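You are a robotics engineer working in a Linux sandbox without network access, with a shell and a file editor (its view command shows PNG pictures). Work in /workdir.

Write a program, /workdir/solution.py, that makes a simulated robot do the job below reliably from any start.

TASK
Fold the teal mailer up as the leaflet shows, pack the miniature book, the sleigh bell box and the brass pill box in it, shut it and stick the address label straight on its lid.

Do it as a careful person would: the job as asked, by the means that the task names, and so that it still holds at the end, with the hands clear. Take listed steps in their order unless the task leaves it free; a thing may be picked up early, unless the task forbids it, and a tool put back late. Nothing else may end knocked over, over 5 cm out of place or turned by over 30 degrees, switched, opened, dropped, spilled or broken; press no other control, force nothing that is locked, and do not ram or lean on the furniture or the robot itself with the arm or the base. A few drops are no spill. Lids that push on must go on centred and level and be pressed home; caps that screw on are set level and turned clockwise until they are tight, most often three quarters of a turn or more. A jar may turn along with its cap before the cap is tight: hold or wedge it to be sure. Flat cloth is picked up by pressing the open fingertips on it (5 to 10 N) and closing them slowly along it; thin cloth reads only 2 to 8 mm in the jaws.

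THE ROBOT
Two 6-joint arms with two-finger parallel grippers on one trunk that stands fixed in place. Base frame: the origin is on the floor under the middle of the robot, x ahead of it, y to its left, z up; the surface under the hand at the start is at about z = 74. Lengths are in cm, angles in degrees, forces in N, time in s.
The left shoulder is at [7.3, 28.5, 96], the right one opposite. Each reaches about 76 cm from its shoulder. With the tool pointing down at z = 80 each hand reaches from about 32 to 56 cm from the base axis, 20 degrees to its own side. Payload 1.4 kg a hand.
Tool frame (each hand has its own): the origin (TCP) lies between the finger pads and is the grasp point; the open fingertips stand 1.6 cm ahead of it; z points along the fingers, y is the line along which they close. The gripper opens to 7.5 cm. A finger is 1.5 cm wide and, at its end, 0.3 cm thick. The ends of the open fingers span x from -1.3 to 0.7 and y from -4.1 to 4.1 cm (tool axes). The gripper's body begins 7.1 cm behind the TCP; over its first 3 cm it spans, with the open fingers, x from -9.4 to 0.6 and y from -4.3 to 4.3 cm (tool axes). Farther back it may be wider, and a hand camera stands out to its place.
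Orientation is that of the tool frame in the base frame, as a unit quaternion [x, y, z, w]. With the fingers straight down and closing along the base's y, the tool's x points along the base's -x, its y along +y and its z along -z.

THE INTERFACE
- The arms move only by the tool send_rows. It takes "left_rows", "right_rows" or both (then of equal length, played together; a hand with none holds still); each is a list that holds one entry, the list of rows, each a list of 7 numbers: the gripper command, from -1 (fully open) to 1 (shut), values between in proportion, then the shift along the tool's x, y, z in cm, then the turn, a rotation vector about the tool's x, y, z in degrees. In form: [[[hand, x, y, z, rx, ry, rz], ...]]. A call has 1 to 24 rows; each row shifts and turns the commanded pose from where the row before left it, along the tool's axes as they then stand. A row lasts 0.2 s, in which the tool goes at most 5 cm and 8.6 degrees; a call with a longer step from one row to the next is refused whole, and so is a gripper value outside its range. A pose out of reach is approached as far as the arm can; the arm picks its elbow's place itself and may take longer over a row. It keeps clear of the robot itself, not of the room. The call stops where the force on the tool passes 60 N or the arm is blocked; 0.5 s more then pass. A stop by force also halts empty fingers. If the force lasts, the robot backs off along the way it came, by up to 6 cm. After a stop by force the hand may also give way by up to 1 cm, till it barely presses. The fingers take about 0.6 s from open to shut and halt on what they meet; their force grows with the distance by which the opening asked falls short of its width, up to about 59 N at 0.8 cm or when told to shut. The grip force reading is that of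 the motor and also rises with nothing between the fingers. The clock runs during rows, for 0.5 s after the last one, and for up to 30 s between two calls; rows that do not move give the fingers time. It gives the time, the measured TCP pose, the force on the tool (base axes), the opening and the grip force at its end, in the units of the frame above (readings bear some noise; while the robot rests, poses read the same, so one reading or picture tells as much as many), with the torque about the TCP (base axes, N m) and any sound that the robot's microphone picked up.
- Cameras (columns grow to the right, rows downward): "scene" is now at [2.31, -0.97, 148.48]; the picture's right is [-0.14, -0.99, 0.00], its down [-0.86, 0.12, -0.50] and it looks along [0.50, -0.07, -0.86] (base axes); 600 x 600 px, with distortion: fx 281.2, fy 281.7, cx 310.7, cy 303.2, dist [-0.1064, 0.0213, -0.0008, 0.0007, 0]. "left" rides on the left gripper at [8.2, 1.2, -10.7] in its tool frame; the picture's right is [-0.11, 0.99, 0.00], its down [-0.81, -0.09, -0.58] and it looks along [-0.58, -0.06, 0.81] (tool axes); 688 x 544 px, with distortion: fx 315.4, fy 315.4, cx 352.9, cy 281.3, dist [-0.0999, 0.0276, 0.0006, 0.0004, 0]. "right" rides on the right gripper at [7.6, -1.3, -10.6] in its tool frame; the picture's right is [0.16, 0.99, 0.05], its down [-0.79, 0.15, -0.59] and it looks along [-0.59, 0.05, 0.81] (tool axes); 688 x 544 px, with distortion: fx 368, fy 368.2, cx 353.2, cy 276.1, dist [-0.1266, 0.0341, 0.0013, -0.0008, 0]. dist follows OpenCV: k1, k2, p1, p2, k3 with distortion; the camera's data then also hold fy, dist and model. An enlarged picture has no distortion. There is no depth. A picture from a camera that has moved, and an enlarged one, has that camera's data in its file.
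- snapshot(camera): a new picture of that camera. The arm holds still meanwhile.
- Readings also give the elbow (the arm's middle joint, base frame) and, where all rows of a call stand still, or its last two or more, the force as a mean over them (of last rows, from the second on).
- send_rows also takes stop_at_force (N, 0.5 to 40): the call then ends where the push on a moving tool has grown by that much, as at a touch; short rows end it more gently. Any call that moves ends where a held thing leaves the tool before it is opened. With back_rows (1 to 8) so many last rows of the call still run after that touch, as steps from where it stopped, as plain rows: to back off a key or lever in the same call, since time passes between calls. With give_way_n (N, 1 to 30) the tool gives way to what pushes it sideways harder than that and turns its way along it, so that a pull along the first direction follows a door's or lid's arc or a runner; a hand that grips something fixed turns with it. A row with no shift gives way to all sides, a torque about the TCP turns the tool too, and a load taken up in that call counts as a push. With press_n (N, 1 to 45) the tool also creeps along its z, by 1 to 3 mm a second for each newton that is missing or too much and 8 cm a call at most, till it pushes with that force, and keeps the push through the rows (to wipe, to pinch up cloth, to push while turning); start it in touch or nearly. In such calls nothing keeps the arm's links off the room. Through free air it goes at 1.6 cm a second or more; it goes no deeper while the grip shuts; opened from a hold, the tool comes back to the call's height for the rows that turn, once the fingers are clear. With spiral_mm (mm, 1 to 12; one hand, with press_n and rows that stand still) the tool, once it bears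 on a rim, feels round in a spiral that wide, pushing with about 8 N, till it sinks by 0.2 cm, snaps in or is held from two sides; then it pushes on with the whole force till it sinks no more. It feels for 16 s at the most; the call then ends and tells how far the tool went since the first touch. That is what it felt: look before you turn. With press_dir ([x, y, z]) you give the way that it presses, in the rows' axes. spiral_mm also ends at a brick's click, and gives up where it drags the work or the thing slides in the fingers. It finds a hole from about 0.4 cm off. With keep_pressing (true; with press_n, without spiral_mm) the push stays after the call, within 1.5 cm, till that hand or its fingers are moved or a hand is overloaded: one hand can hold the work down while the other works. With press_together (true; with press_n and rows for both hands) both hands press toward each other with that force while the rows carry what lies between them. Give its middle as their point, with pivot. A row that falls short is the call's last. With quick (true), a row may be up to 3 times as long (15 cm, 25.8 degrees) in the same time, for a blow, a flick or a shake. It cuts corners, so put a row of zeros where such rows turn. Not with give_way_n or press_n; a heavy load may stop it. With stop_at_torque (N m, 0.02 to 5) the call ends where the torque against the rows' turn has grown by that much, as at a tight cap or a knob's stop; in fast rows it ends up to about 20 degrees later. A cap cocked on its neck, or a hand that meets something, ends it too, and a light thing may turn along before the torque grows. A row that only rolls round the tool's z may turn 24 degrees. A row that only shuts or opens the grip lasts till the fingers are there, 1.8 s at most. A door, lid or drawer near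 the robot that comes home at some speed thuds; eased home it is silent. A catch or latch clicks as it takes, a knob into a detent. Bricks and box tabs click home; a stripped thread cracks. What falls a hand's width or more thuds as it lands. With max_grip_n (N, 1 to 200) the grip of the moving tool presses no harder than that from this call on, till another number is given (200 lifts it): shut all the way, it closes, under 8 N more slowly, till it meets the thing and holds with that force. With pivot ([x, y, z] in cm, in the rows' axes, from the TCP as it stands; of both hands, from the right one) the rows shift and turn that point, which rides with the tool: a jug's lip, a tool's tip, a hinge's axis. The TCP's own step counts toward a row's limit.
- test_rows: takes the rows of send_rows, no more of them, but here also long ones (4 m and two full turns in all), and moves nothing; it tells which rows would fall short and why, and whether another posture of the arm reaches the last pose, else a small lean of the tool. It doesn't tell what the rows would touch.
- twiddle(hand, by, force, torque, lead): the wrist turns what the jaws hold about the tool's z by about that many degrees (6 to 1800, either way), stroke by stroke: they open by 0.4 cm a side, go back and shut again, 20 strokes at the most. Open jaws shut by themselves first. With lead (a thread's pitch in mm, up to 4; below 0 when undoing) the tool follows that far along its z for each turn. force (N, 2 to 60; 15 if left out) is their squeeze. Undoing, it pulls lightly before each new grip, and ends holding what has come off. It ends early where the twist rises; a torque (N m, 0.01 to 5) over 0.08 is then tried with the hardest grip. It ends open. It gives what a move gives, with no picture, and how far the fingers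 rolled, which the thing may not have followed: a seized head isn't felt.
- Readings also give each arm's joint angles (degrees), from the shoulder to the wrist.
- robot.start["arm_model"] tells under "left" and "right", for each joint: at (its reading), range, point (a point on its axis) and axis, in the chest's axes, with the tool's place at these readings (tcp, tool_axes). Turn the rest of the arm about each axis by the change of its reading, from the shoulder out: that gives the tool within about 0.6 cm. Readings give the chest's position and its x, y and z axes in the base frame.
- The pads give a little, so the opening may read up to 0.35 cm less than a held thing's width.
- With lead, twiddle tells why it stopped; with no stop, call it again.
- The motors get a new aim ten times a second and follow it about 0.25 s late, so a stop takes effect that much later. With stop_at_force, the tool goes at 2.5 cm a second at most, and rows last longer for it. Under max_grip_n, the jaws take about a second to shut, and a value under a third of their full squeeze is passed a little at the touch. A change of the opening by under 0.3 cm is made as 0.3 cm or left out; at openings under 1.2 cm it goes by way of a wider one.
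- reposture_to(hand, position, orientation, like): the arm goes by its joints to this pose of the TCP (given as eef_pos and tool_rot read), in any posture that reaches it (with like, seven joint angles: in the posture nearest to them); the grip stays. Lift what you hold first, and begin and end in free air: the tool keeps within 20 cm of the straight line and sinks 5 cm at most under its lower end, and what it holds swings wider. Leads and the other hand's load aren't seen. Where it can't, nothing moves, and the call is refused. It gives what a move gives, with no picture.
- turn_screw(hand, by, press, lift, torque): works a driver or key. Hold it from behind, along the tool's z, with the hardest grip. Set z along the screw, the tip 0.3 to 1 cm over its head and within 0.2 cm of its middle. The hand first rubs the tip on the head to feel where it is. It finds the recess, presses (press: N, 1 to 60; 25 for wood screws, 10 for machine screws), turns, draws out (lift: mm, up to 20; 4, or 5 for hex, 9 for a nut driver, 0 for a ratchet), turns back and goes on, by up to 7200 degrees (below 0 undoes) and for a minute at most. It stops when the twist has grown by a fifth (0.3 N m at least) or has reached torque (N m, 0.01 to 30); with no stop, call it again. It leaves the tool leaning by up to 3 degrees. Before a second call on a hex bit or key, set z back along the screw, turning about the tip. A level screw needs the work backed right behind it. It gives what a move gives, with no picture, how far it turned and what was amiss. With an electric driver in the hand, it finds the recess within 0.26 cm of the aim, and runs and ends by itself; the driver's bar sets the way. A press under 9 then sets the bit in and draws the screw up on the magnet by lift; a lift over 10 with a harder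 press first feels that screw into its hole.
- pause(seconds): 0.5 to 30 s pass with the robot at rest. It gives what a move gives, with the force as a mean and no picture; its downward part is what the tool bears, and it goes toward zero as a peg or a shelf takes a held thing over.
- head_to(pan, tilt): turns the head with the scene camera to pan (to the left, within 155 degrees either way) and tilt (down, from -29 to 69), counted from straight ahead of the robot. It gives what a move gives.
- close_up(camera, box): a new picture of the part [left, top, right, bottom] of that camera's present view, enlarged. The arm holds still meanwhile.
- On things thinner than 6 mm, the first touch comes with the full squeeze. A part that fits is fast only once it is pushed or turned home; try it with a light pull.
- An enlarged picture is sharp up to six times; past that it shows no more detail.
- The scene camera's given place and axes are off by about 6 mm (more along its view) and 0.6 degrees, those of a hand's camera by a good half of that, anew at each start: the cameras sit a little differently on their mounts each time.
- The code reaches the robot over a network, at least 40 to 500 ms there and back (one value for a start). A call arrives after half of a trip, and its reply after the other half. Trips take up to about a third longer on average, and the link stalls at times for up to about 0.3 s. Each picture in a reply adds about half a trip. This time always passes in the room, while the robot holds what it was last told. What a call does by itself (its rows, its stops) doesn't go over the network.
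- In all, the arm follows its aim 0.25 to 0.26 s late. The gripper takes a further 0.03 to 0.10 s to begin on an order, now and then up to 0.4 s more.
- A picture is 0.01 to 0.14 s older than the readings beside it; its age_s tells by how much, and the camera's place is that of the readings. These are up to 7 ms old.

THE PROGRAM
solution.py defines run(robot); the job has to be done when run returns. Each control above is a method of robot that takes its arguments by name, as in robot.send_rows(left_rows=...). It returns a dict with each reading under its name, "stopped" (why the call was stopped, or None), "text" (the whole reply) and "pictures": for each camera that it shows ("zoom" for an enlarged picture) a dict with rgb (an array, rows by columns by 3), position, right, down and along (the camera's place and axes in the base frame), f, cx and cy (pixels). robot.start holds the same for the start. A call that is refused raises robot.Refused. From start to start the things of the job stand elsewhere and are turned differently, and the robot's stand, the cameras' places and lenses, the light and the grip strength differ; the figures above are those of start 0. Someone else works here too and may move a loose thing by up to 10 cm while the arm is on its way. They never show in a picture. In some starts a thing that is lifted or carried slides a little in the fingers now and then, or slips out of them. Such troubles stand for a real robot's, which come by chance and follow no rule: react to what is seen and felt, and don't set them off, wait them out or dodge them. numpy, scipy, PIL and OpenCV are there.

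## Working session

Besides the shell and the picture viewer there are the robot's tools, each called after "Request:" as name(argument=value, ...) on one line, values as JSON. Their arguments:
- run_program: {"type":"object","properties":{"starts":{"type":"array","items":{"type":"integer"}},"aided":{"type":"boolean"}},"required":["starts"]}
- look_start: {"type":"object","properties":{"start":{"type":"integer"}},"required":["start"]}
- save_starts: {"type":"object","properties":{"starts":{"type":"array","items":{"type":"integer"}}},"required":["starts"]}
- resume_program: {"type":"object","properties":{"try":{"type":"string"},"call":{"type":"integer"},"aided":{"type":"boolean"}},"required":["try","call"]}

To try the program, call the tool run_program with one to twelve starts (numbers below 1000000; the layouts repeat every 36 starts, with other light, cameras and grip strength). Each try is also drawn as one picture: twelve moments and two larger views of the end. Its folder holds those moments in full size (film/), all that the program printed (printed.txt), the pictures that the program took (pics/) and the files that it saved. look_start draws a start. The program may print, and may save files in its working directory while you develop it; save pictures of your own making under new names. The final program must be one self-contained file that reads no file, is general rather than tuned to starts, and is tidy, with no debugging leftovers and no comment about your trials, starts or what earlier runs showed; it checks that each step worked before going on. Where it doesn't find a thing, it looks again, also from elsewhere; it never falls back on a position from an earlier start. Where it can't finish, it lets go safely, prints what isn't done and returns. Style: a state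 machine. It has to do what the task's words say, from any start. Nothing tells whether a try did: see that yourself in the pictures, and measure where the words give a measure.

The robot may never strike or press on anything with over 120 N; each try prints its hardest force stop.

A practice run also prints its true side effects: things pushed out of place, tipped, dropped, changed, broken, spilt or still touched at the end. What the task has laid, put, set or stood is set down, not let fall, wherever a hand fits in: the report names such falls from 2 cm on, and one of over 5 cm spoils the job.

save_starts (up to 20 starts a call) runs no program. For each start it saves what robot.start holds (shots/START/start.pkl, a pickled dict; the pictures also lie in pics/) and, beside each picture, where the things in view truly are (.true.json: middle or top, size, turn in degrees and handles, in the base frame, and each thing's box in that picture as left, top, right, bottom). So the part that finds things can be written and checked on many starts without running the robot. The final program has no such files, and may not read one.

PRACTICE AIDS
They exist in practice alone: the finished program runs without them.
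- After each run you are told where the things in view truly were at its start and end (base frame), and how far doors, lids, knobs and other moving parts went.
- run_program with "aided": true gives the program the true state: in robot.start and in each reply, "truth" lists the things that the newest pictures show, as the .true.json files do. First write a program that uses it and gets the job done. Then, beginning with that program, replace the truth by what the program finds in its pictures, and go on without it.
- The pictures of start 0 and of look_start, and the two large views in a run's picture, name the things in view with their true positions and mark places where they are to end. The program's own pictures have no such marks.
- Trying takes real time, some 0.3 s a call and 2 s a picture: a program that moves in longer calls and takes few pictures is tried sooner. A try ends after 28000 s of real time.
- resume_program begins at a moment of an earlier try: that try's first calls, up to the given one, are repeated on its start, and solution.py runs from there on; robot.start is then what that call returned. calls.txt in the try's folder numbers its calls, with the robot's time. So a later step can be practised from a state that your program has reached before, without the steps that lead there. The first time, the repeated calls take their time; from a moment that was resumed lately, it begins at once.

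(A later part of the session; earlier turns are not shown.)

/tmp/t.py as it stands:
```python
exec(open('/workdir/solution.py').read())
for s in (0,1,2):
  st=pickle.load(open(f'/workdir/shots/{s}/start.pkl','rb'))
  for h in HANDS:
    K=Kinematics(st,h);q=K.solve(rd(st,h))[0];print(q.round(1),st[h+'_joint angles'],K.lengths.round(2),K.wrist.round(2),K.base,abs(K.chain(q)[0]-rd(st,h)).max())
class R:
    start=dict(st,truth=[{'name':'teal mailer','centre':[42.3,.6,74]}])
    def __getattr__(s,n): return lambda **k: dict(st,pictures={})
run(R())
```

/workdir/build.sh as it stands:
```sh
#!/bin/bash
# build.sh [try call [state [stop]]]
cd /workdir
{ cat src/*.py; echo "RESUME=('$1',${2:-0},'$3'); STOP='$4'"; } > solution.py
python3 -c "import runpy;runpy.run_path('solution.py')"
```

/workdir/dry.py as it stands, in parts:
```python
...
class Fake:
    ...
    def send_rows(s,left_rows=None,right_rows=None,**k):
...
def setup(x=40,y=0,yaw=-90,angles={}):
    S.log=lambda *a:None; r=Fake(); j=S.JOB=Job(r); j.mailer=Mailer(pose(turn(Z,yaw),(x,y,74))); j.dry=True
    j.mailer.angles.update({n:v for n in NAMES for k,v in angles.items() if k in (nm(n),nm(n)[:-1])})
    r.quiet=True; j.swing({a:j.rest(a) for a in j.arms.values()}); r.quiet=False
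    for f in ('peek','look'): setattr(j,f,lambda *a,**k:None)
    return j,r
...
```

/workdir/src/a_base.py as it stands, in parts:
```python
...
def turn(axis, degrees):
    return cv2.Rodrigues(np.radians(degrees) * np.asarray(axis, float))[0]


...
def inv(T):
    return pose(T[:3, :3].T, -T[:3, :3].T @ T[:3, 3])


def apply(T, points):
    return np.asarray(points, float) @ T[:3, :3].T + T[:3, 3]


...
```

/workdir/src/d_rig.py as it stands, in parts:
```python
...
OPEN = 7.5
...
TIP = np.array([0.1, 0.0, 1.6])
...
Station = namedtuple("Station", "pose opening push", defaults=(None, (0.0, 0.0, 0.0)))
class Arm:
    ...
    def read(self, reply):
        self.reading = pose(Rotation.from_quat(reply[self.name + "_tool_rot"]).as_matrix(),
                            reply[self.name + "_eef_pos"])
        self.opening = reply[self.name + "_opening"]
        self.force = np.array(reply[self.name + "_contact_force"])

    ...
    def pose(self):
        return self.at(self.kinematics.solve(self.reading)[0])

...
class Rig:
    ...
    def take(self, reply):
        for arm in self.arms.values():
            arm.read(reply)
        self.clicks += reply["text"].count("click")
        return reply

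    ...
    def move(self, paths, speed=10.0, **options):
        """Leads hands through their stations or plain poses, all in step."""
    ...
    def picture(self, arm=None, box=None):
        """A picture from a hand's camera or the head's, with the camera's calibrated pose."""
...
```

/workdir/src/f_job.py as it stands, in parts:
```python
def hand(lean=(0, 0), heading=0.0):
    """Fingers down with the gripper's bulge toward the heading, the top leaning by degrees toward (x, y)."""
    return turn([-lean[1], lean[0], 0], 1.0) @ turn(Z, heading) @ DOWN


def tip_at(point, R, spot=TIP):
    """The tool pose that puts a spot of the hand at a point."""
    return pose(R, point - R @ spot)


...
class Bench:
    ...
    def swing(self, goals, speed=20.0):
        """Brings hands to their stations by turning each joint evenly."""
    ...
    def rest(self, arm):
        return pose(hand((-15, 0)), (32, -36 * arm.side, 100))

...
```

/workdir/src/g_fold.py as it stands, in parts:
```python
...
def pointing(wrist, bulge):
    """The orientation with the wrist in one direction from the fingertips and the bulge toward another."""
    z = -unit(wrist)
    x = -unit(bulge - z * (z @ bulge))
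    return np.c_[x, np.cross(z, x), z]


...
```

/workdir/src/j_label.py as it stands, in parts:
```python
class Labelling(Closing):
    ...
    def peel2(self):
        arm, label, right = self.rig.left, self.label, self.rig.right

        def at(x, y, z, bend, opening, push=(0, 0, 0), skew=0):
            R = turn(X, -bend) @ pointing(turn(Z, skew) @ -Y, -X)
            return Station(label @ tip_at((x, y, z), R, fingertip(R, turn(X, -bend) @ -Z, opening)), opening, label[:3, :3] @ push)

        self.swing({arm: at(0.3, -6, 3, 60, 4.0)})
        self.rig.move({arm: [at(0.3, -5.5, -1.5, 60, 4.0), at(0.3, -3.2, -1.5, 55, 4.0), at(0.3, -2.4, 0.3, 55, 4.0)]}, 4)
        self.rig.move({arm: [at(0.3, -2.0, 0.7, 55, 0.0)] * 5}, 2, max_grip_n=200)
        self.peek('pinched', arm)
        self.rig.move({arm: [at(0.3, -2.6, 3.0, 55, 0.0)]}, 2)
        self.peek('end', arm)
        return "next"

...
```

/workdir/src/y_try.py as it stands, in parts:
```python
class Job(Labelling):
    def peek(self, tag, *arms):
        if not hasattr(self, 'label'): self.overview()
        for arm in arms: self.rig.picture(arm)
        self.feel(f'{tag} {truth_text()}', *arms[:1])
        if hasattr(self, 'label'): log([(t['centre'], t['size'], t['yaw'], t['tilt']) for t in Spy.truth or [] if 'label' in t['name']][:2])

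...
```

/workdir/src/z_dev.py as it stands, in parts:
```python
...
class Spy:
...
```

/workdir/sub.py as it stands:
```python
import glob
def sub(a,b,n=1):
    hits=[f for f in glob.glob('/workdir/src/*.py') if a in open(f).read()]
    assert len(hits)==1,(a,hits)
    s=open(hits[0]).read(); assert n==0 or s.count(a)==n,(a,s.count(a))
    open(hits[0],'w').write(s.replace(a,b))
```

Request:
run_program(starts=[3], aided=true)

```text
start 3: the program ran to its end; ended at 100 s after 69 calls; force stops 0; side effects: none; picture: runs/060_start3/film.png
truly, at the start (base frame, cm): teal mailer middle [39.1, -5.6, 73.8], turned -85.0 degrees; miniature book middle [34.7, -36.2, 75.0], turned 175.0 degrees; teal mailer inside top [39.5, -5.6, 74.0], turned -85.0 degrees; sleigh bell box middle [48.7, -37.6, 75.2], turned -117.0 degrees; brass pill box middle [40.9, -35.0, 75.0], turned -81.0 degrees; address label middle [41.8, 37.1, 81.2], turned -105.0 degrees; order tray middle [41.8, -36.0, 74.2], turned -91.0 degrees; teal mailer right inner wall middle [40.9, -25.4, 73.8], turned to 0.0 degrees (shut 90.0, open 0.0); label feeder middle [45.4, 36.2, 77.4], turned -105.0 degrees; teal mailer right wall top middle [40.6, -22.0, 73.8], turned to 0.0 degrees (shut 90.0, open 0.0); teal mailer right outer wall middle [40.3, -18.6, 73.8], turned to -0.0 degrees (shut 90.0, open 0.0); teal mailer right front ear middle [31.4, -18.5, 73.8], turned to -0.0 degrees (shut 90.0, open 0.0); mailing carton right flap middle [55.7, 31.5, 83.0], turned to 5.0 degrees (shut -90.0, open 60.0); teal mailer right back ear middle [49.1, -16.9, 73.8], turned to 0.0 degrees (shut 90.0, open 0.0); teal mailer left inner wall middle [37.3, 14.2, 73.8], turned to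 0.0 degrees (shut 90.0, open 0.0); teal mailer front wall middle [30.2, -6.4, 73.8], turned to 0.0 degrees (shut 90.0, open 0.0)
truly, at the end (base frame, cm): teal mailer middle [39.1, -5.6, 73.8], turned -85.0 degrees; miniature book middle [34.7, -36.2, 75.0], turned 175.0 degrees; teal mailer inside top [39.5, -5.6, 74.0], turned -85.0 degrees; sleigh bell box middle [48.7, -37.6, 75.2], turned -117.0 degrees; brass pill box middle [40.9, -35.0, 75.0], turned -81.0 degrees; address label middle [41.8, 37.1, 81.2], turned -105.0 degrees; label feeder middle [45.4, 36.2, 77.4], turned -105.0 degrees; order tray middle [41.8, -36.0, 74.2], turned -91.0 degrees; teal mailer right inner wall middle [40.9, -25.4, 73.8], turned to 0.0 degrees (shut 90.0, open 0.0); mailing carton right flap middle [55.7, 31.5, 83.0], turned to 5.0 degrees (shut -90.0, open 60.0); teal mailer right wall top middle [40.6, -22.0, 73.8], turned to 0.0 degrees (shut 90.0, open 0.0); teal mailer right front ear middle [31.4, -18.5, 73.8], turned to -0.0 degrees (shut 90.0, open 0.0); teal mailer right outer wall middle [40.3, -18.6, 73.8], turned to -0.0 degrees (shut 90.0, open 0.0); teal mailer left inner wall middle [37.3, 14.2, 73.8], turned to 0.0 degrees (shut 90.0, open 0.0); teal mailer left wall top middle [37.7, 10.8, 73.8], turned to 0.0 degrees (shut 90.0, open 0.0); teal mailer right back ear middle [49.1, -16.9, 73.8], turned to 0.0 degrees (shut 90.0, open 0.0)
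truly, parts that move: teal mailer right inner wall turns from 90 (shut) to 0 (open) degrees: 0 at the start, 0 to 0 on the way, 0 at the end; teal mailer right wall top turns from 90 (shut) to 0 (open) degrees: 0 at the start, 0 to 0 on the way, 0 at the end; teal mailer right outer wall turns from 90 (shut) to 0 (open) degrees: -0 at the start, -0 to -0 on the way, -0 at the end; teal mailer right front ear turns from 90 (shut) to 0 (open) degrees: -0 at the start, -0 to -0 on the way, -0 at the end; mailing carton right flap turns from -90 (shut) to 60 (open) degrees: 5 at the start, 5 to 5 on the way, 5 at the end; teal mailer right back ear turns from 90 (shut) to 0 (open) degrees: 0 at the start, 0 to 0 on the way, 0 at the end; teal mailer left inner wall turns from 90 (shut) to 0 (open) degrees: 0 at the start, 0 to 0 on the way, 0 at the end; teal mailer front wall turns from 90 (shut) to 0 (open) degrees: 0 at the start, 0 to 0 on the way, 0 at the end
```

```bash
cd /workdir && ./ll
```

```text
11:46:24
runs/060_start3
[0] STATE find_blank cpu 0.43
[5] STATE calibrate cpu 0.83
[35] [-0.09  0.31 -0.11] [ 0.09  0.32  0.37  0.03  1.27  1.47  0.   -0.07 -0.12 -0.25 -0.26 -0.06  0.07 -0.11  0.16 -0.16 -0.   -0.03 -0.08  0.11  0.1   0.15  0.01  1.13 
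[66] [-0.42 -0.05  0.62] [ 0.18 -2.09  1.63 -4.51  0.43  0.1   0.86  0.1  -0.32 -0.45 -0.04 -0.03 -0.29  0.28  0.07 -0.28  0.02  0.08 -0.34  0.29  0.64 -0.13 -0.04 -0.93 
[68] STATE try1 cpu 3.01
[69] label [42.68 36.91 81.06] -107.0 0.56
[69] Traceback (most recent call last):
  File "solution.py", line 1477, in run
    state = getattr(job, state)()
  File "solution.py", line 1375, in peel_label
    self.swing({arm: (label @ tip_at((-2, 1, 6), hand((-12, 0), 0)), OPEN)})
  File "solution.py", line 789, in swing
    raise Trouble(f"the {arm.name} hand cannot reach its station (joints {end.round()})")
<run_path>.Trouble: the left hand cannot reach its station (joints [ 12.  27.  91.  68.   9. 118.])
```

```bash
cd /workdir && python3 - <<'E'
from sub import sub
sub("(label @ tip_at((-2, 1, 6), hand((-12, 0), 0)), OPEN)","(tip_at(label[:3, 3] + [1, 2, 6], hand((0, 12), -70)), OPEN)")
E
./build.sh x 0 '' next; cat t.py; cat dry.py
```

```text
from dry import *
j,r=setup(40,-7,-90,dict(front=90,back=90,FE=90,BE=90,O=90,T=90,I=90,W=90,lid=90,tuck=90))
j.label=pose(turn(Z,-89),(44.6,35.9,81.5))
j.swing({j.rig.left: (j.label @ tip_at((-2, 1, 6), hand((-12, 0), 0)), OPEN)})
j.swing({j.rig.right: (pose(hand((-10, -55), 0), j.label[:3, 3] + [2, -19, 4]), OPEN)})
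print(j.rig.right.aim.round(2))
j.peel2()
"""dry.py state[,state..] [x y yaw] [angles-dict] : kinematic dry run with clearances"""
import sys,pickle,numpy as np,traceback,types
from scipy.spatial.distance import cdist
S=types.ModuleType('S'); sys.modules['S']=S; exec(compile(open('/workdir/solution.py').read(),'solution.py','exec'),S.__dict__)
from S import *
st=pickle.load(open('/workdir/shots/15/start.pkl','rb'))
KIN={n:Kinematics(st,n) for n in HANDS}
def line(a,b,r,n): return [[*p,r] for p in np.linspace(a,b,n)]
def spheres(name,T,opening):
    out=[];tags=[]
    def add(tag,l): out.extend(l); tags.extend([tag]*len(l))
    for s in (-1,1):
        for d,w,t in ((.15,1.0,.25),(.8,1.6,.3),(1.6,2.2,.4),(2.3,2.8,.5),(3,3.4,.65),(4,4.5,1.0),(5,6,1.4),(6,8.5,1.8)):
            add('fing',line((.62-t/2,s*(opening+t)/2,1.6-d),(.62-w+t/2,s*(opening+t)/2,1.6-d),t/2,int(w)+1))
        add('carr',line((-.5,s*(opening/2+1),-6),(-8.3,s*(opening/2+1),-6),1.1,6))
    for y in (-3,-1,1,3): add('body',line((-.7,y,-8.2),(-8.1,y,-8.2),1.3,5))
    add('motor',line((-4.4,0,-11),(-4.4,0,-16.6),3,4))
    cy=1.3 if name=='left' else -1.3
    add('stalk',line((-1,0,-11.5),(7,cy,-13),.9,6)); add('cam',[[8.8,cy,-11.7,1.9]])
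    a=np.array(out); a[:,:3]=apply(T,a[:,:3]); out=list(a)
    q,_=KIN[name].solve(T); _,P,A=KIN[name].chain(q)
    add('j5',line(P[4],P[4]-A[4]*4.5,3,3)); add('neck',line(P[3],P[4]-A[4]*4,3,3)); add('fore',line(P[2],P[3],3.5,10)); add('upper',line(P[1]+.4*(P[2]-P[1]),P[2],3.5,6))
    return np.array(out),np.array(tags)
def clear(Ts,ops,real=True):
    sp={n:spheres(n,Ts[n],ops[n]) for n in HANDS}; (a,ta),(b,tb)=sp['left'],sp['right']
    D=cdist(a[:,:3],b[:,:3])-a[:,3:]-b[:,3]; i,j=np.unravel_index(D.argmin(),D.shape); r={'hh':(D[i,j],ta[i]+'/'+tb[j])}
    c=np.vstack([a,b]); t=np.r_[np.char.add('L',ta),np.char.add('R',tb)]
    d=np.linalg.norm(c[:,:3]-np.clip(c[:,:3],[-12,-42,87],[16,42,89.5]),axis=1)-c[:,3]; r['chest']=(d.min(),t[d.argmin()])
    nf=np.array([x[1:]!='fing' for x in t])
    r['joint']=min((KIN[n].solve(Ts[n])[1],n[0]+str(KIN[n].solve(Ts[n])[0].round().astype(int))) for n in HANDS)
    if not real: return r
    d=np.where(nf,c[:,2]-c[:,3]-74,99); r['table']=(d.min(),t[d.argmin()])
    best=(99,'')
    m=S.JOB.mailer
    for name,P in zip(NAMES,m.places()):
        p=apply(inv(P),c[:,:3]); o=np.array(PANELS[name][3],np.float32)
        near=np.flatnonzero(nf&(abs(p[:,2]-.15)<c[:,3]+2))
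        for k in near:
            d=np.hypot(max(0,-cv2.pointPolygonTest(o,(float(p[k,0]),float(p[k,1])),True)),p[k,2]-.15)-c[k,3]
            if d<best[0]: best=(d,t[k]+'/'+nm(name))
    r['card']=best
    return r
AIMS={n:[] for n in HANDS}; _row=Rig.row
def row(arm,*a):
    r=_row(arm,*a); AIMS[arm.name].append(arm.aim); return r
Rig.row=staticmethod(row)
class Fake:
    Refused=ValueError
    def __init__(s):
        s.start=st; s.T={n:pose(Rotation.from_quat(st[n+'_tool_rot']).as_matrix(),st[n+'_eef_pos']) for n in HANDS}; s.o={n:7.5 for n in HANDS}; s.t=0; s.quiet=False
    def reply(s):
        r={'text':'','stopped':None,'pictures':{},'clock':s.t}
        for n in HANDS:
            arm=getattr(S.JOB.rig,n); T=arm.aim
            r.update({n+'_eef_pos':T[:3,3],n+'_tool_rot':Rotation.from_matrix(T[:3,:3]).as_quat(),n+'_opening':max(s.o[n],.25),n+'_contact_force':[0,0,0],n+'_gripper_force':0})
        return r
    def pause(s,seconds): s.t+=seconds; return s.reply()
    def send_rows(s,left_rows=None,right_rows=None,**k):
        rows={n:r[0] for n,r in (('left',left_rows),('right',right_rows)) if r}; worst={}; N=len(next(iter(rows.values())))
        for i in range(N):
            for n in rows:
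                r=rows[n][i]; s.T[n]=s.T[n]@pose(turn(r[4:],1),r[1:4]); s.o[n]=(1-r[0])*3.75
            if (N-1-i)%2==0:
              real={n:AIMS[n][i-N] if n in rows else getattr(S.JOB.rig,n).aim for n in HANDS}
              for k,v in [*clear(real,s.o).items(),*[(k,(v[0],'cmd '+v[1])) for k,v in clear(s.T,s.o,False).items()]]: worst[k]=min(worst.get(k,v),v)
        s.t+=N*.2+.7
        fr=[f for f in traceback.extract_stack() if f.filename=='solution.py' and f.name not in('move','follow','swing')]
        bad=' '.join(f'{k}={v[0]:.1f}({v[1]})' for k,v in worst.items() if v[0]<{'joint':8,'card':.3,'table':1}.get(k,2.5))
        if bad and not s.quiet: print('>'.join(f'{f.name}:{f.lineno}' for f in fr),bad)
        return s.reply()
def setup(x=40,y=0,yaw=-90,angles={}):
    S.log=lambda *a:None; r=Fake(); j=S.JOB=Job(r); j.mailer=Mailer(pose(turn(Z,yaw),(x,y,74))); j.dry=True
    j.mailer.angles.update({n:v for n in NAMES for k,v in angles.items() if k in (nm(n),nm(n)[:-1])})
    r.quiet=True; j.swing({a:j.rest(a) for a in j.arms.values()}); r.quiet=False
    for f in ('peek','look'): setattr(j,f,lambda *a,**k:None)
    return j,r
if __name__=='__main__':
    a=sys.argv; j,r=setup(*map(float,a[2:5]),angles=eval('dict('+a[5]+')') if len(a)>5 else {})
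    for s in a[1].split(','):
        print('--',s)
        try: eval('j.'+s+('' if '(' in s else '()'))
        except Trouble as e: print([f.lineno for f in traceback.extract_tb(e.__traceback__)][2:-1],e)
    print('time',round(r.t))
```

Request:
run_program(starts=[3], aided=true)

```text
start 3: the program ran to its end; ended at 121 s after 80 calls; force stops 0; side effects: order label is still touched; picture: runs/061_start3/film.png
truly, at the start (base frame, cm): teal mailer middle [39.1, -5.6, 73.8], turned -85.0 degrees; miniature book middle [34.7, -36.2, 75.0], turned 175.0 degrees; teal mailer inside top [39.5, -5.6, 74.0], turned -85.0 degrees; sleigh bell box middle [48.7, -37.6, 75.2], turned -117.0 degrees; brass pill box middle [40.9, -35.0, 75.0], turned -81.0 degrees; address label middle [41.8, 37.1, 81.2], turned -105.0 degrees; order tray middle [41.8, -36.0, 74.2], turned -91.0 degrees; teal mailer right inner wall middle [40.9, -25.4, 73.8], turned to 0.0 degrees (shut 90.0, open 0.0); label feeder middle [45.4, 36.2, 77.4], turned -105.0 degrees; teal mailer right wall top middle [40.6, -22.0, 73.8], turned to 0.0 degrees (shut 90.0, open 0.0); teal mailer right outer wall middle [40.3, -18.6, 73.8], turned to -0.0 degrees (shut 90.0, open 0.0); teal mailer right front ear middle [31.4, -18.5, 73.8], turned to -0.0 degrees (shut 90.0, open 0.0); mailing carton right flap middle [55.7, 31.5, 83.0], turned to 5.0 degrees (shut -90.0, open 60.0); teal mailer right back ear middle [49.1, -16.9, 73.8], turned to 0.0 degrees (shut 90.0, open 0.0); teal mailer left inner wall middle [37.3, 14.2, 73.8], turned to 0.0 degrees (shut 90.0, open 0.0); teal mailer front wall middle [30.2, -6.4, 73.8], turned to 0.0 degrees (shut 90.0, open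 0.0)
truly, at the end (base frame, cm): teal mailer middle [39.1, -5.6, 73.8], turned -85.0 degrees; miniature book middle [34.7, -36.2, 75.0], turned 175.0 degrees; teal mailer inside top [39.5, -5.6, 74.0], turned -85.0 degrees; sleigh bell box middle [48.7, -37.6, 75.2], turned -117.0 degrees; brass pill box middle [40.9, -35.0, 75.0], turned -81.0 degrees; address label middle [40.1, 37.3, 82.5], turned -105.0 degrees; label feeder middle [43.7, 36.5, 77.4], turned -105.0 degrees; mailing carton right flap middle [55.7, 31.5, 83.0], turned to 5.0 degrees (shut -90.0, open 60.0); teal mailer left inner wall middle [37.3, 14.2, 73.8], turned to 0.0 degrees (shut 90.0, open 0.0); mailing carton front flap middle [65.2, 36.5, 83.4], turned to 6.0 degrees (shut -90.0, open 60.0); order tray middle [41.8, -36.0, 74.2], turned -91.0 degrees; teal mailer left wall top middle [37.7, 10.8, 73.8], turned to 0.0 degrees (shut 90.0, open 0.0); mailing carton middle [64.1, 30.1, 76.8], turned 170.0 degrees; mailing carton back flap middle [63.0, 23.8, 83.4], turned to 4.0 degrees (shut -90.0, open 60.0); teal mailer right inner wall middle [40.9, -25.4, 73.8], turned to 0.0 degrees (shut 90.0, open 0.0); teal mailer right wall top middle [40.6, -22.0, 73.8], turned to 0.0 degrees (shut 90.0, open 0.0)
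truly, parts that move: teal mailer right inner wall turns from 90 (shut) to 0 (open) degrees: 0 at the start, 0 to 0 on the way, 0 at the end; teal mailer right wall top turns from 90 (shut) to 0 (open) degrees: 0 at the start, 0 to 0 on the way, 0 at the end; teal mailer right outer wall turns from 90 (shut) to 0 (open) degrees: -0 at the start, -0 to -0 on the way, -0 at the end; teal mailer right front ear turns from 90 (shut) to 0 (open) degrees: -0 at the start, -0 to -0 on the way, -0 at the end; mailing carton right flap turns from -90 (shut) to 60 (open) degrees: 5 at the start, 5 to 5 on the way, 5 at the end; teal mailer right back ear turns from 90 (shut) to 0 (open) degrees: 0 at the start, 0 to 0 on the way, 0 at the end; teal mailer left inner wall turns from 90 (shut) to 0 (open) degrees: 0 at the start, 0 to 0 on the way, 0 at the end; teal mailer front wall turns from 90 (shut) to 0 (open) degrees: 0 at the start, 0 to 0 on the way, 0 at the end
```

```bash
cd /workdir && ./ll 12
```

```text
11:48:59
runs/061_start3
[5] STATE calibrate cpu 0.75
[35] [-0.09  0.31 -0.11] [ 0.06  0.4   0.41 -0.04  1.29  1.5  -0.01 -0.07 -0.13 -0.26 -0.28 -0.06  0.06 -0.12  0.17 -0.17  0.02 -0.08 -0.07  0.1   0.1   0.14 -0.01  1.12 
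[66] [-0.41 -0.03  0.62] [ 0.18 -1.86  1.56 -4.51  0.46  0.03  0.79  0.11 -0.31 -0.43 -0.06 -0.02 -0.25  0.26  0.06 -0.29  0.    0.05 -0.33  0.28  0.59 -0.09 -0.03 -0.98 
[68] STATE try1 cpu 3.13
[69] label [42.68 36.93 81.02] -107.0 0.56
[72] label [43.12 37.5  81.02] -106.0 0.44
[73] STATE peel2 cpu 3.61
[77] pinched  @39.1,-5.6,-85 | [-42.97   4.63   8.19] [ 0.3  0.9 -0.5] 0.01 [11.8 30.2]
[77] [([41.8, 36.9, 82.4], -105.0, 0), ([45.4, 36.2, 77.4], -105.0, 0)]
[79] end  @39.1,-5.6,-85 | [-43.42   3.07   8.38] [-2.1 -4.2 10.9] 0.01 [10.9 27.5]
[79] [([40.1, 37.3, 82.5], -105.0, 0), ([43.7, 36.5, 77.4], -105.0, 0)]
[80] END next
```

```bash
cd /workdir && python3 - <<'E'
s=open('src/j_label.py').read()
i=s.index("        self.swing({arm: at(0.3, -6, 3, 60, 4.0)})")
s=s[:i]+'''        R = hand((0, 0), 150)
        def on(y, z, f): return Station(label @ tip_at((0, y, z), R), 0.0, -f * Z)
        self.swing({arm: on(0, 3, 0)})
        for y in (0, -2.6):
            self.rig.move({arm: [on(y, 2, 0), on(y, 0, 0), on(y, -1.0, 50)]}, 4)
            self.peek(('press', y, arm.force), arm)
            self.rig.move({arm: [on(y, 0, 0), on(y, 2, 0)]}, 4)
        self.swing({arm: at(0.5, -6, 3, 50, 4.0)})
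        self.rig.move({arm: [at(0.5, -5, -1.8, 50, 4.0), at(0.5, -3.2, -1.8, 45, 4.0), at(0.5, -2.4, 0.3, 45, 4.0)]}, 4)
        self.rig.move({arm: [at(0.5, -2.0, 0.45, 45, 0.0)] * 5}, 2, max_grip_n=200)
        self.peek('pinched', arm)
        p = apply(inv(label) @ arm.pose(), TIP)
        self.rig.move({arm: [at(*p + [0, min(k, 7), k], min(45 + 3 * k, 78), 0.0, (0, 0, 10)) for k in (5, 7, 8.5, 10, 11.5, 13, 16)]}, 6)
        self.peek('hang', arm)
        for k in (2, 3.5, 5, 7, 9, 12):
            if np.linalg.norm(arm.force) < 10: break
            up = arm.command[:3, :3].T @ Z * k
            self.rig.take(self.rig.robot.send_rows(left_rows=[[[1, *up / 4, 0, 0, 0]] * 4 + [[1, 0, 0, 0, 0, 0, 0], [1, *-up, 0, 0, 0], [1, *up, 0, 0, 0], [1, 0, 0, 0, 0, 0, 0]] + [[1, *-up / 4, 0, 0, 0]] * 4], quick=True))
            self.peek((k, arm.force), arm)
        return "next"

    try1 = peel_label
'''
open('src/j_label.py','w').write(s)
E
./build.sh 046_start15 74 peel2 next; python3 t.py 2>&1 | tail -8 | cut -c1-200
```

```text
[[-0.99 -0.08  0.15 46.6 ]
 [ 0.08  0.57  0.81 16.9 ]
 [-0.15  0.81 -0.56 85.5 ]
 [ 0.    0.    0.    1.  ]]
```

Request:
resume_program(try="046_start15", call=74, aided=true)

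```text
start 15: the program ran to its end; ended at 173 s after 28 calls; force stops 0; side effects: order label feed tipped; order label is still touched; picture: runs/062_start15/film.png
truly, at the start (base frame, cm): teal mailer middle [42.3, 0.6, 74.4], turned -102.0 degrees; miniature book middle [30.2, -32.8, 75.7], turned 15.0 degrees; teal mailer inside top [42.7, 0.6, 74.5], turned -102.0 degrees; sleigh bell box middle [31.5, -45.4, 75.8], turned -6.0 degrees; brass pill box middle [34.5, -39.5, 75.7], turned -63.0 degrees; address label middle [44.6, 35.9, 81.7], turned -89.0 degrees; order tray middle [32.0, -39.6, 74.9], turned -169.0 degrees; teal mailer right inner wall middle [38.1, -18.8, 74.4], turned to 0.0 degrees (shut 90.0, open 0.0); label feeder middle [48.3, 35.9, 78.0], turned -89.0 degrees; teal mailer right wall top middle [38.8, -15.5, 74.4], turned to 0.0 degrees (shut 90.0, open 0.0); teal mailer right front ear middle [31.0, -9.3, 74.4], turned to -0.0 degrees (shut 90.0, open 0.0); teal mailer right outer wall middle [39.6, -12.1, 74.4], turned to -0.0 degrees (shut 90.0, open 0.0); teal mailer left inner wall middle [46.5, 20.1, 74.4], turned to 0.0 degrees (shut 90.0, open 0.0); teal mailer right back ear middle [48.5, -13.1, 74.4], turned to 0.0 degrees (shut 90.0, open 0.0); teal mailer left front ear middle [36.2, 14.4, 74.4], turned to -0.0 degrees (shut 90.0, open 0.0); mailing carton left flap middle [62.1, 33.3, 83.6], turned to 7.0 degrees (shut -90.0, open 60.0)
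truly, at the end (base frame, cm): teal mailer middle [42.3, 0.6, 74.4], turned -102.0 degrees; teal mailer inside top [42.7, 0.6, 74.5], turned -102.0 degrees; sleigh bell box middle [31.5, -45.4, 75.8], turned -6.0 degrees; brass pill box middle [34.5, -39.5, 75.7], turned -63.0 degrees; address label middle [52.7, 37.4, 98.1], turned -89.0 degrees; label feeder middle [51.8, 37.5, 92.6], turned -89.0 degrees; teal mailer left wall top middle [45.8, 16.8, 74.4], turned to 0.0 degrees (shut 90.0, open 0.0); teal mailer left inner wall middle [46.5, 20.1, 74.4], turned to 0.0 degrees (shut 90.0, open 0.0); teal mailer left outer wall middle [45.1, 13.4, 74.4], turned to -0.0 degrees (shut 90.0, open 0.0); teal mailer left back ear middle [53.6, 10.6, 74.4], turned to 0.0 degrees (shut 90.0, open 0.0); teal mailer left front ear middle [36.2, 14.4, 74.4], turned to -0.0 degrees (shut 90.0, open 0.0); mailing carton front flap middle [62.3, 22.5, 84.0], turned to 6.0 degrees (shut -90.0, open 60.0); mailing carton left flap middle [62.1, 33.3, 83.6], turned to 7.0 degrees (shut -90.0, open 60.0); teal mailer left lid wing middle [62.3, 7.6, 74.4], turned to 0.0 degrees (shut 90.0, open 0.0); teal mailer back wall middle [51.2, -1.3, 74.4], turned to -0.0 degrees (shut 90.0, open 0.0); teal mailer front wall middle [33.5, 2.6, 74.4], turned to 0.0 degrees (shut 90.0, open 0.0)
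truly, parts that move: teal mailer right inner wall turns from 90 (shut) to 0 (open) degrees: 0 at the start, 0 to 0 on the way, 0 at the end; teal mailer right wall top turns from 90 (shut) to 0 (open) degrees: 0 at the start, 0 to 0 on the way, 0 at the end; teal mailer right front ear turns from 90 (shut) to 0 (open) degrees: -0 at the start, -0 to -0 on the way, -0 at the end; teal mailer right outer wall turns from 90 (shut) to 0 (open) degrees: -0 at the start, -0 to -0 on the way, -0 at the end; teal mailer left inner wall turns from 90 (shut) to 0 (open) degrees: 0 at the start, 0 to 0 on the way, 0 at the end; teal mailer right back ear turns from 90 (shut) to 0 (open) degrees: 0 at the start, 0 to 0 on the way, 0 at the end; teal mailer left front ear turns from 90 (shut) to 0 (open) degrees: -0 at the start, -0 to -0 on the way, -0 at the end; mailing carton left flap turns from -90 (shut) to 60 (open) degrees: 7 at the start, 7 to 7 on the way, 7 at the end
```

```bash
cd /workdir && ./ll 30
```

```text
11:51:25
runs/062_start15
[74] STATE peel2 cpu 0.44
[78] ('press', 0, array([ 3.9,  1.1, 49. ]))   | [-35.03  -5.83   6.05] [  0.2  -0.6 -48.6] 0.0 [-0.2 -1.7]
[78] [([44.6, 35.9, 81.7], -89.0, 0), ([48.3, 35.9, 78.0], -89.0, 0)]
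[82] ('press', -2.6, array([ 1.6, -0.5, 49.3]))   | [-34.44  -8.49   6.07] [  0.3  -0.7 -48.6] 0.0 [-0.1 -1.8]
[82] [([44.6, 35.9, 81.7], -89.0, 0), ([48.3, 35.9, 78.0], -89.0, 0)]
[87] pinched   | [-33.73  -7.21   7.84] [-0.   1.9 -0.8] 0.02 [-8.7 39.1]
[87] [([44.6, 35.9, 82.8], -89.0, 0), ([48.3, 35.9, 78.0], -89.0, 0)]
[89] hang   | [-35.62  -1.19  20.68] [-0.2 -0.6 20. ] 0.02 [-2.3  6.5]
[89] [([49.5, 36.8, 92.4], -88.0, 57), ([48.4, 36.8, 87.0], -88.0, 57)]
[91] (2, array([  2.1,   0. , -21.1]))   | [-35.75  -0.99  19.98] [-0.8 -0.7 22.2] 0.02 [-1.8  5.7]
[91] [([49.7, 36.8, 91.6], -88.0, 56), ([48.7, 36.8, 86.2], -88.0, 56)]
[93] (3.5, array([ 17.8,   4.8, -16.1]))   | [-35.66  -1.09  20.05] [-0.8 -0.7 22. ] 0.02 [-1.9  5.7]
[93] [([49.6, 36.7, 91.7], -88.0, 56), ([48.5, 36.8, 86.3], -88.0, 56)]
[95] (5, array([ 10.4,   4.1, -16.4]))   | [-35.74  -0.94  20.03] [-0.6 -1.  22.2] 0.02 [-2.   5.9]
[95] [([49.8, 36.8, 91.7], -88.0, 56), ([48.7, 36.8, 86.2], -88.0, 56)]
[96] TEXT ['left hand out of reach, approached as far as the arm can: row 4 (row 4: joint 4 at its end (1 is at the shoulder); short by 0.9 cm and 0.0 degrees)']
[97] (7, array([-15.8,  -5.4, -33.3]))   | [-37.05   1.55  26.53] [-1.1 11.2  4.2] 0.02 [-3.8  9.8]
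[97] [([52.7, 37.5, 98.1], -88.0, 63), ([51.0, 37.6, 93.0], -88.0, 63)]
[98] TEXT ['left hand out of reach, approached as far as the arm can: row 1 (row 1: joint 4 at its end (1 is at the shoulder); short by 2.0 cm and 0.0 degrees)']
[99] (9, array([ 16.4,   4.1, -14.6]))   | [-36.83   1.34  26.14] [-1.6 11.   4.9] 0.02 [-3.1  9. ]
[99] [([52.7, 37.3, 98.0], -88.0, 50), ([52.2, 37.4, 92.4], -88.0, 50)]
[100] TEXT ['left hand out of reach, approached as far as the arm can: row 1 (row 1: joint 4 at its end (1 is at the shoulder); short by 2.8 cm and 0.0 degrees)']
[101] (12, array([-12.4,  -4.2, -31.2]))   | [-36.91   1.37  26.3 ] [-1.5 11.1  4.5] 0.02 [-3.3  9.3]
[101] [([52.5, 37.4, 97.9], -89.0, 63), ([50.8, 37.4, 92.7], -89.0, 63)]
[102] END next
```

```bash
cd /workdir && python3 - <<'E'
s=open('src/j_label.py').read()
i=s.index("        R = hand((0, 0), 150)")
s=s[:i]+'''        def again():
            nonlocal label
            self.rig.picture(arm)
            f, l = ([t for t in Spy.truth if t['name'] == n][0] for n in ('label feeder', 'address label'))
            label = pose(p=self.label[:3, 3] - (44.6, 35.9, 81.7)) @ pose(turn(Z, f['yaw']), f['centre']) @ pose(p=(0, -3.7, 3.7))
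            return abs(np.linalg.norm(np.subtract(f['centre'], l['centre'])[:2]) - 3.5) > 0.9 or abs(l['tilt'] - f['tilt']) > 2

        for u, grip, opening, how in ((0.5, 6, 0, 'pull'), (0.5, 200, 0.35, 'skew'), (4.2, 200, 0, 'pull'), (4.2, 200, 0, 'twist'), (0.5, 200, 0, 'twist')):
            self.swing({arm: at(u, -6, 3, 50, 4.0)})
            self.rig.move({arm: [at(u, -5, -1.8, 50, 4.0), at(u, -3.2, -1.8, 50, 4.0), at(u, -2.4, 0.3, 50, 4.0)]}, 4)
            b = 80 if how == 'twist' else 50
            self.rig.move({arm: [at(u, -1.9, 0.6, b, 1.5)] + [at(u, -1.4 - 0.7 * math.cos(math.radians(b)), 0.6, b, opening)] * 9}, 2, max_grip_n=grip)
            p = apply(inv(label) @ arm.pose(), TIP)
            if how == 'twist':
                for skew in (12, 24):
                    self.rig.move({arm: [at(*p, b, opening, (0, 0, 5), skew)] * 3}, 2)
                    self.peek((u, how, skew), arm)
            else:
                self.rig.move({arm: [at(*p, b + 20 * (how == 'skew'), opening, (0, 2, 9))] * 3}, 2)
                self.peek((u, grip, how), arm)
            if again(): break
            self.rig.move({arm: [at(*p, b, opening), at(*p, b, 2.0), at(u, -3, 4, 60, 4.0)]}, 4, max_grip_n=200)
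            again()
        return "next"

    try1 = peel_label
'''
open('src/j_label.py','w').write(s)
E
./build.sh 046_start15 74 peel2 next; cat > t.py <<'E'
from dry import *
j,r=setup(40,-7,-90,dict(front=90,back=90,FE=90,BE=90,O=90,T=90,I=90,W=90,lid=90,tuck=90))
j.label=pose(turn(Z,-89),(44.6,35.9,81.5))
j.swing({j.rig.left: (j.label @ tip_at((-2, 1, 6), hand((-12, 0), 0)), OPEN)})
j.rig.picture=lambda *a:None
Spy.truth=[dict(name='label feeder',centre=[48.3,35.9,78],yaw=-89,tilt=0),dict(name='address label',centre=[44.6,35.9,81.7],yaw=-89,tilt=0)]
j.peel2()
E
python3 t.py 2>&1 | tail -8 | cut -c1-200
```

```text
(no output)
```

Request:
resume_program(try="046_start15", call=74, aided=true)

```text
start 15: the program ran to its end; ended at 203 s after 48 calls; force stops 0; side effects: none; picture: runs/063_start15/film.png
truly, at the start (base frame, cm): teal mailer middle [42.3, 0.6, 74.4], turned -102.0 degrees; miniature book middle [30.2, -32.8, 75.7], turned 15.0 degrees; teal mailer inside top [42.7, 0.6, 74.5], turned -102.0 degrees; sleigh bell box middle [31.5, -45.4, 75.8], turned -6.0 degrees; brass pill box middle [34.5, -39.5, 75.7], turned -63.0 degrees; address label middle [44.6, 35.9, 81.7], turned -89.0 degrees; order tray middle [32.0, -39.6, 74.9], turned -169.0 degrees; teal mailer right inner wall middle [38.1, -18.8, 74.4], turned to 0.0 degrees (shut 90.0, open 0.0); label feeder middle [48.3, 35.9, 78.0], turned -89.0 degrees; teal mailer right wall top middle [38.8, -15.5, 74.4], turned to 0.0 degrees (shut 90.0, open 0.0); teal mailer right front ear middle [31.0, -9.3, 74.4], turned to -0.0 degrees (shut 90.0, open 0.0); teal mailer right outer wall middle [39.6, -12.1, 74.4], turned to -0.0 degrees (shut 90.0, open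 0.0); teal mailer left inner wall middle [46.5, 20.1, 74.4], turned to 0.0 degrees (shut 90.0, open 0.0); teal mailer right back ear middle [48.5, -13.1, 74.4], turned to 0.0 degrees (shut 90.0, open 0.0); teal mailer left front ear middle [36.2, 14.4, 74.4], turned to -0.0 degrees (shut 90.0, open 0.0); mailing carton left flap middle [62.1, 33.3, 83.6], turned to 7.0 degrees (shut -90.0, open 60.0)
truly, at the end (base frame, cm): teal mailer middle [42.3, 0.6, 74.4], turned -102.0 degrees; teal mailer inside top [42.7, 0.6, 74.5], turned -102.0 degrees; sleigh bell box middle [31.5, -45.4, 75.8], turned -6.0 degrees; brass pill box middle [34.5, -39.5, 75.7], turned -63.0 degrees; address label middle [44.6, 35.8, 81.7], turned -89.0 degrees; teal mailer left wall top middle [45.8, 16.8, 74.4], turned to 0.0 degrees (shut 90.0, open 0.0); label feeder middle [48.3, 35.9, 78.0], turned -89.0 degrees; teal mailer left inner wall middle [46.5, 20.1, 74.4], turned to 0.0 degrees (shut 90.0, open 0.0); teal mailer left outer wall middle [45.1, 13.4, 74.4], turned to -0.0 degrees (shut 90.0, open 0.0); teal mailer left back ear middle [53.6, 10.6, 74.4], turned to 0.0 degrees (shut 90.0, open 0.0); teal mailer left front ear middle [36.2, 14.4, 74.4], turned to -0.0 degrees (shut 90.0, open 0.0); mailing carton front flap middle [62.3, 22.5, 84.0], turned to 6.0 degrees (shut -90.0, open 60.0); mailing carton left flap middle [62.1, 33.3, 83.6], turned to 7.0 degrees (shut -90.0, open 60.0); teal mailer left lid wing middle [62.3, 7.6, 74.4], turned to 0.0 degrees (shut 90.0, open 0.0); teal mailer back wall middle [51.2, -1.3, 74.4], turned to -0.0 degrees (shut 90.0, open 0.0); teal mailer front wall middle [33.5, 2.6, 74.4], turned to 0.0 degrees (shut 90.0, open 0.0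)
truly, parts that move: teal mailer right inner wall turns from 90 (shut) to 0 (open) degrees: 0 at the start, 0 to 0 on the way, 0 at the end; teal mailer right wall top turns from 90 (shut) to 0 (open) degrees: 0 at the start, 0 to 0 on the way, 0 at the end; teal mailer right front ear turns from 90 (shut) to 0 (open) degrees: -0 at the start, -0 to -0 on the way, -0 at the end; teal mailer right outer wall turns from 90 (shut) to 0 (open) degrees: -0 at the start, -0 to -0 on the way, -0 at the end; teal mailer left inner wall turns from 90 (shut) to 0 (open) degrees: 0 at the start, 0 to 0 on the way, 0 at the end; teal mailer right back ear turns from 90 (shut) to 0 (open) degrees: 0 at the start, 0 to 0 on the way, 0 at the end; teal mailer left front ear turns from 90 (shut) to 0 (open) degrees: -0 at the start, -0 to -0 on the way, -0 at the end; mailing carton left flap turns from -90 (shut) to 60 (open) degrees: 7 at the start, 7 to 7 on the way, 7 at the end
```

```bash
cd /workdir && ./ll 30
```

```text
11:54:06
runs/063_start15
[74] STATE peel2 cpu 0.41
[80] (0.5, 6, 'pull')   | [-33.81  -6.9    8.13] [-0.7  1.5  8.5] 0.03 [-7.9 36.6]
[80] [([45.1, 35.8, 82.9], -89.0, 0), ([48.3, 35.9, 78.0], -89.0, 0)]
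[86] TEXT ['stopped in row 5 (left hand): the held thing left the tool; the commanded pose is now the measured one']
[89] (0.5, 200, 'skew')   | [-33.96  -6.31   9.12] [-0.3  4.2  3.9] 0.02 [-4.5 20.6]
[89] [([44.6, 35.8, 83.3], -89.0, 0), ([48.3, 35.9, 78.0], -89.0, 0)]
[91] TEXT ['stopped in row 1 (left hand): the held thing left the tool; the commanded pose is now the measured one']
[98] (4.2, 200, 'pull')   | [-31.13  -3.68  12.72] [-0.2 -3.1 -0.2] 0.0 [-10.1  46. ]
[98] [([44.6, 35.8, 81.7], -89.0, 0), ([48.3, 35.9, 78.0], -89.0, 0)]
[106] (4.2, 'twist', 12)   | [-31.26  -2.46  10.8 ] [-0.  -0.4 -1.5] 0.0 [-14.8  12.3]
[106] [([44.6, 35.8, 81.7], -89.0, 0), ([48.3, 35.9, 78.0], -89.0, 0)]
[108] (4.2, 'twist', 24)   | [-31.35  -2.48  10.74] [-0.2 -0.7 -1. ] 0.0 [-26.1   8.6]
[108] [([44.6, 35.8, 81.7], -89.0, 0), ([48.3, 35.9, 78.0], -89.0, 0)]
[116] (0.5, 'twist', 12)   | [-34.91  -3.41  10.49] [-0.1 -1.1 -0.4] 0.0 [-15.   12.2]
[116] [([44.6, 35.8, 81.7], -89.0, 0), ([48.3, 35.9, 78.0], -89.0, 0)]
[118] (0.5, 'twist', 24)   | [-34.93  -3.25  10.75] [ 0.1 -0.9 -1.3] 0.0 [-26.8   8.9]
[118] [([44.6, 35.8, 81.7], -89.0, 0), ([48.3, 35.9, 78.0], -89.0, 0)]
[122] END next
```

```bash
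cd /workdir && python3 - <<'E'
from sub import sub
sub("((0.5, 6, 0, 'pull'), (0.5, 200, 0.35, 'skew'), (4.2, 200, 0, 'pull'),","((4.2, 200, 0, 'pull'),")
sub("""            if again(): break
""","""            if again(): return "next"
""")
sub("""            again()
        return "next"
""","""            again()
        b = 10
        self.swing({arm: at(-3, -5, 6, 45, 3.0, skew=-39)})
        self.swing({arm: at(-5, -6.5, 1, 15, 3.0, skew=-39)})
        self.rig.move({arm: [at(-5, -6.5, -1.2, b, 3.0, skew=-39), at(0.8, -2.8, -1.2, b, 3.0, skew=-39)]}, 4)
        self.rig.move({arm: [at(0.8, -2.8, 0.1, b, 0.0, skew=-39)] * 5}, 2, max_grip_n=200)
        T = arm.aim
        for roll, down in ((10, 2), (20, 5), (30, 8), (40, 12)):
            sign = np.sign(T[:3, 2] @ label[:3, 0])
            self.rig.move({arm: [Station(T @ pose(turn(Z, sign * roll)), 0.0, -down * Z)] * 3}, 2)
            self.peek((roll, down), arm)
        self.rig.move({arm: [Station(T, 0.0, 7 * Z)] * 3}, 2)
        self.peek('end', arm)
        return "next"
""")
E
./build.sh 046_start15 74 peel2 next; python3 t.py 2>&1 | tail -8 | cut -c1-200
```

```text
peel2:1417 joint=6.0(cmd l[ 49  46 125  -7  82 -22])
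```

Request:
resume_program(try="046_start15", call=74, aided=true)

```text
start 15: the program ran to its end; ended at 128 s after 7 calls; force stops 0; side effects: order label is still touched; picture: runs/064_start15/film.png
truly, at the start (base frame, cm): teal mailer middle [42.3, 0.6, 74.4], turned -102.0 degrees; miniature book middle [30.2, -32.8, 75.7], turned 15.0 degrees; teal mailer inside top [42.7, 0.6, 74.5], turned -102.0 degrees; sleigh bell box middle [31.5, -45.4, 75.8], turned -6.0 degrees; brass pill box middle [34.5, -39.5, 75.7], turned -63.0 degrees; address label middle [44.6, 35.9, 81.7], turned -89.0 degrees; order tray middle [32.0, -39.6, 74.9], turned -169.0 degrees; teal mailer right inner wall middle [38.1, -18.8, 74.4], turned to 0.0 degrees (shut 90.0, open 0.0); label feeder middle [48.3, 35.9, 78.0], turned -89.0 degrees; teal mailer right wall top middle [38.8, -15.5, 74.4], turned to 0.0 degrees (shut 90.0, open 0.0); teal mailer right front ear middle [31.0, -9.3, 74.4], turned to -0.0 degrees (shut 90.0, open 0.0); teal mailer right outer wall middle [39.6, -12.1, 74.4], turned to -0.0 degrees (shut 90.0, open 0.0); teal mailer left inner wall middle [46.5, 20.1, 74.4], turned to 0.0 degrees (shut 90.0, open 0.0); teal mailer right back ear middle [48.5, -13.1, 74.4], turned to 0.0 degrees (shut 90.0, open 0.0); teal mailer left front ear middle [36.2, 14.4, 74.4], turned to -0.0 degrees (shut 90.0, open 0.0); mailing carton left flap middle [62.1, 33.3, 83.6], turned to 7.0 degrees (shut -90.0, open 60.0)
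truly, at the end (base frame, cm): teal mailer middle [42.3, 0.6, 74.4], turned -102.0 degrees; teal mailer inside top [42.7, 0.6, 74.5], turned -102.0 degrees; sleigh bell box middle [31.5, -45.4, 75.8], turned -6.0 degrees; brass pill box middle [34.5, -39.5, 75.7], turned -63.0 degrees; address label middle [48.3, 36.0, 86.2], turned -85.0 degrees; teal mailer left wall top middle [45.8, 16.8, 74.4], turned to 0.0 degrees (shut 90.0, open 0.0); teal mailer left inner wall middle [46.5, 20.1, 74.4], turned to 0.0 degrees (shut 90.0, open 0.0); teal mailer left outer wall middle [45.1, 13.4, 74.4], turned to -0.0 degrees (shut 90.0, open 0.0); label feeder middle [48.3, 35.9, 78.0], turned -89.0 degrees; teal mailer left back ear middle [53.6, 10.6, 74.4], turned to 0.0 degrees (shut 90.0, open 0.0); teal mailer left front ear middle [36.2, 14.4, 74.4], turned to -0.0 degrees (shut 90.0, open 0.0); mailing carton front flap middle [62.3, 22.5, 84.0], turned to 6.0 degrees (shut -90.0, open 60.0); mailing carton left flap middle [62.1, 33.3, 83.6], turned to 7.0 degrees (shut -90.0, open 60.0); teal mailer left lid wing middle [62.3, 7.6, 74.4], turned to 0.0 degrees (shut 90.0, open 0.0); teal mailer back wall middle [51.2, -1.3, 74.4], turned to -0.0 degrees (shut 90.0, open 0.0); teal mailer front wall middle [33.5, 2.6, 74.4], turned to 0.0 degrees (shut 90.0, open 0.0)
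truly, parts that move: teal mailer right inner wall turns from 90 (shut) to 0 (open) degrees: 0 at the start, 0 to 0 on the way, 0 at the end; teal mailer right wall top turns from 90 (shut) to 0 (open) degrees: 0 at the start, 0 to 0 on the way, 0 at the end; teal mailer right front ear turns from 90 (shut) to 0 (open) degrees: -0 at the start, -0 to -0 on the way, -0 at the end; teal mailer right outer wall turns from 90 (shut) to 0 (open) degrees: -0 at the start, -0 to -0 on the way, -0 at the end; teal mailer left inner wall turns from 90 (shut) to 0 (open) degrees: 0 at the start, 0 to 0 on the way, 0 at the end; teal mailer right back ear turns from 90 (shut) to 0 (open) degrees: 0 at the start, 0 to 0 on the way, 0 at the end; teal mailer left front ear turns from 90 (shut) to 0 (open) degrees: -0 at the start, -0 to -0 on the way, -0 at the end; mailing carton left flap turns from -90 (shut) to 60 (open) degrees: 7 at the start, 7 to 7 on the way, 7 at the end
```

```bash
cd /workdir && ./ll 30
```

```text
11:55:07
runs/064_start15
[74] STATE peel2 cpu 0.42
[79] (4.2, 200, 'pull')   | [-31.69  -2.47  14.07] [-0.1  3.4 -1.6] 0.03 [-9.8 45. ]
[79] [([48.3, 36.0, 86.2], -85.0, 49), ([48.3, 35.9, 78.0], -89.0, 0)]
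[81] END next
```

```bash
cd /workdir && python3 - <<'E'
s=open('src/j_label.py').read()
i=s.index("        for u, grip, opening, how in")
s=s[:i]+'''        for u, flip in ((-3.0, -1), (-4.2, 1), (3.0, 1)):
            if flip > 0 and u < 0: self.swing({arm: self.rest(arm)})
            self.swing({arm: at(u, -6, 4, 55, 4.0)})
            self.rig.move({arm: [at(u, -5, -1.8, 55, 4.0), at(u, -3.2, -1.8, 55, 4.0), at(u, -2.4, 0.3, 55, 4.0)]}, 4)
            b = 55
            self.rig.move({arm: [at(u, -1.9, 0.6, b, 1.5)] + [at(u, -1.4 - 0.7 * math.cos(math.radians(b)), 0.6, b, 0)] * 5}, 2, max_grip_n=200)
            p = apply(inv(label) @ arm.pose(), TIP)
            for f in (2, 4.5, 7, 10.5):
                self.rig.move({arm: [at(*p, b, 0, (0, 0.22 * f, f))] * 3}, 2)
                self.peek((u, flip, f), arm)
                if apply(inv(label) @ arm.pose(), TIP)[2] > 2.2: return "next"
            self.rig.move({arm: [at(*p, b, 0), at(*p, b, 2.0), at(u, -3, 5, 60, 4.0)]}, 4, max_grip_n=200)
            again()
        return "next"

    try1 = peel_label
'''
s=s.replace("pointing(turn(Z, skew) @ -Y, -X)","pointing(turn(Z, skew) @ -Y, flip * X)")
open('src/j_label.py','w').write(s)
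E
./build.sh 046_start15 74 peel2 next; python3 t.py 2>&1 | tail -8 | cut -c1-200
```

```text
(no output)
```

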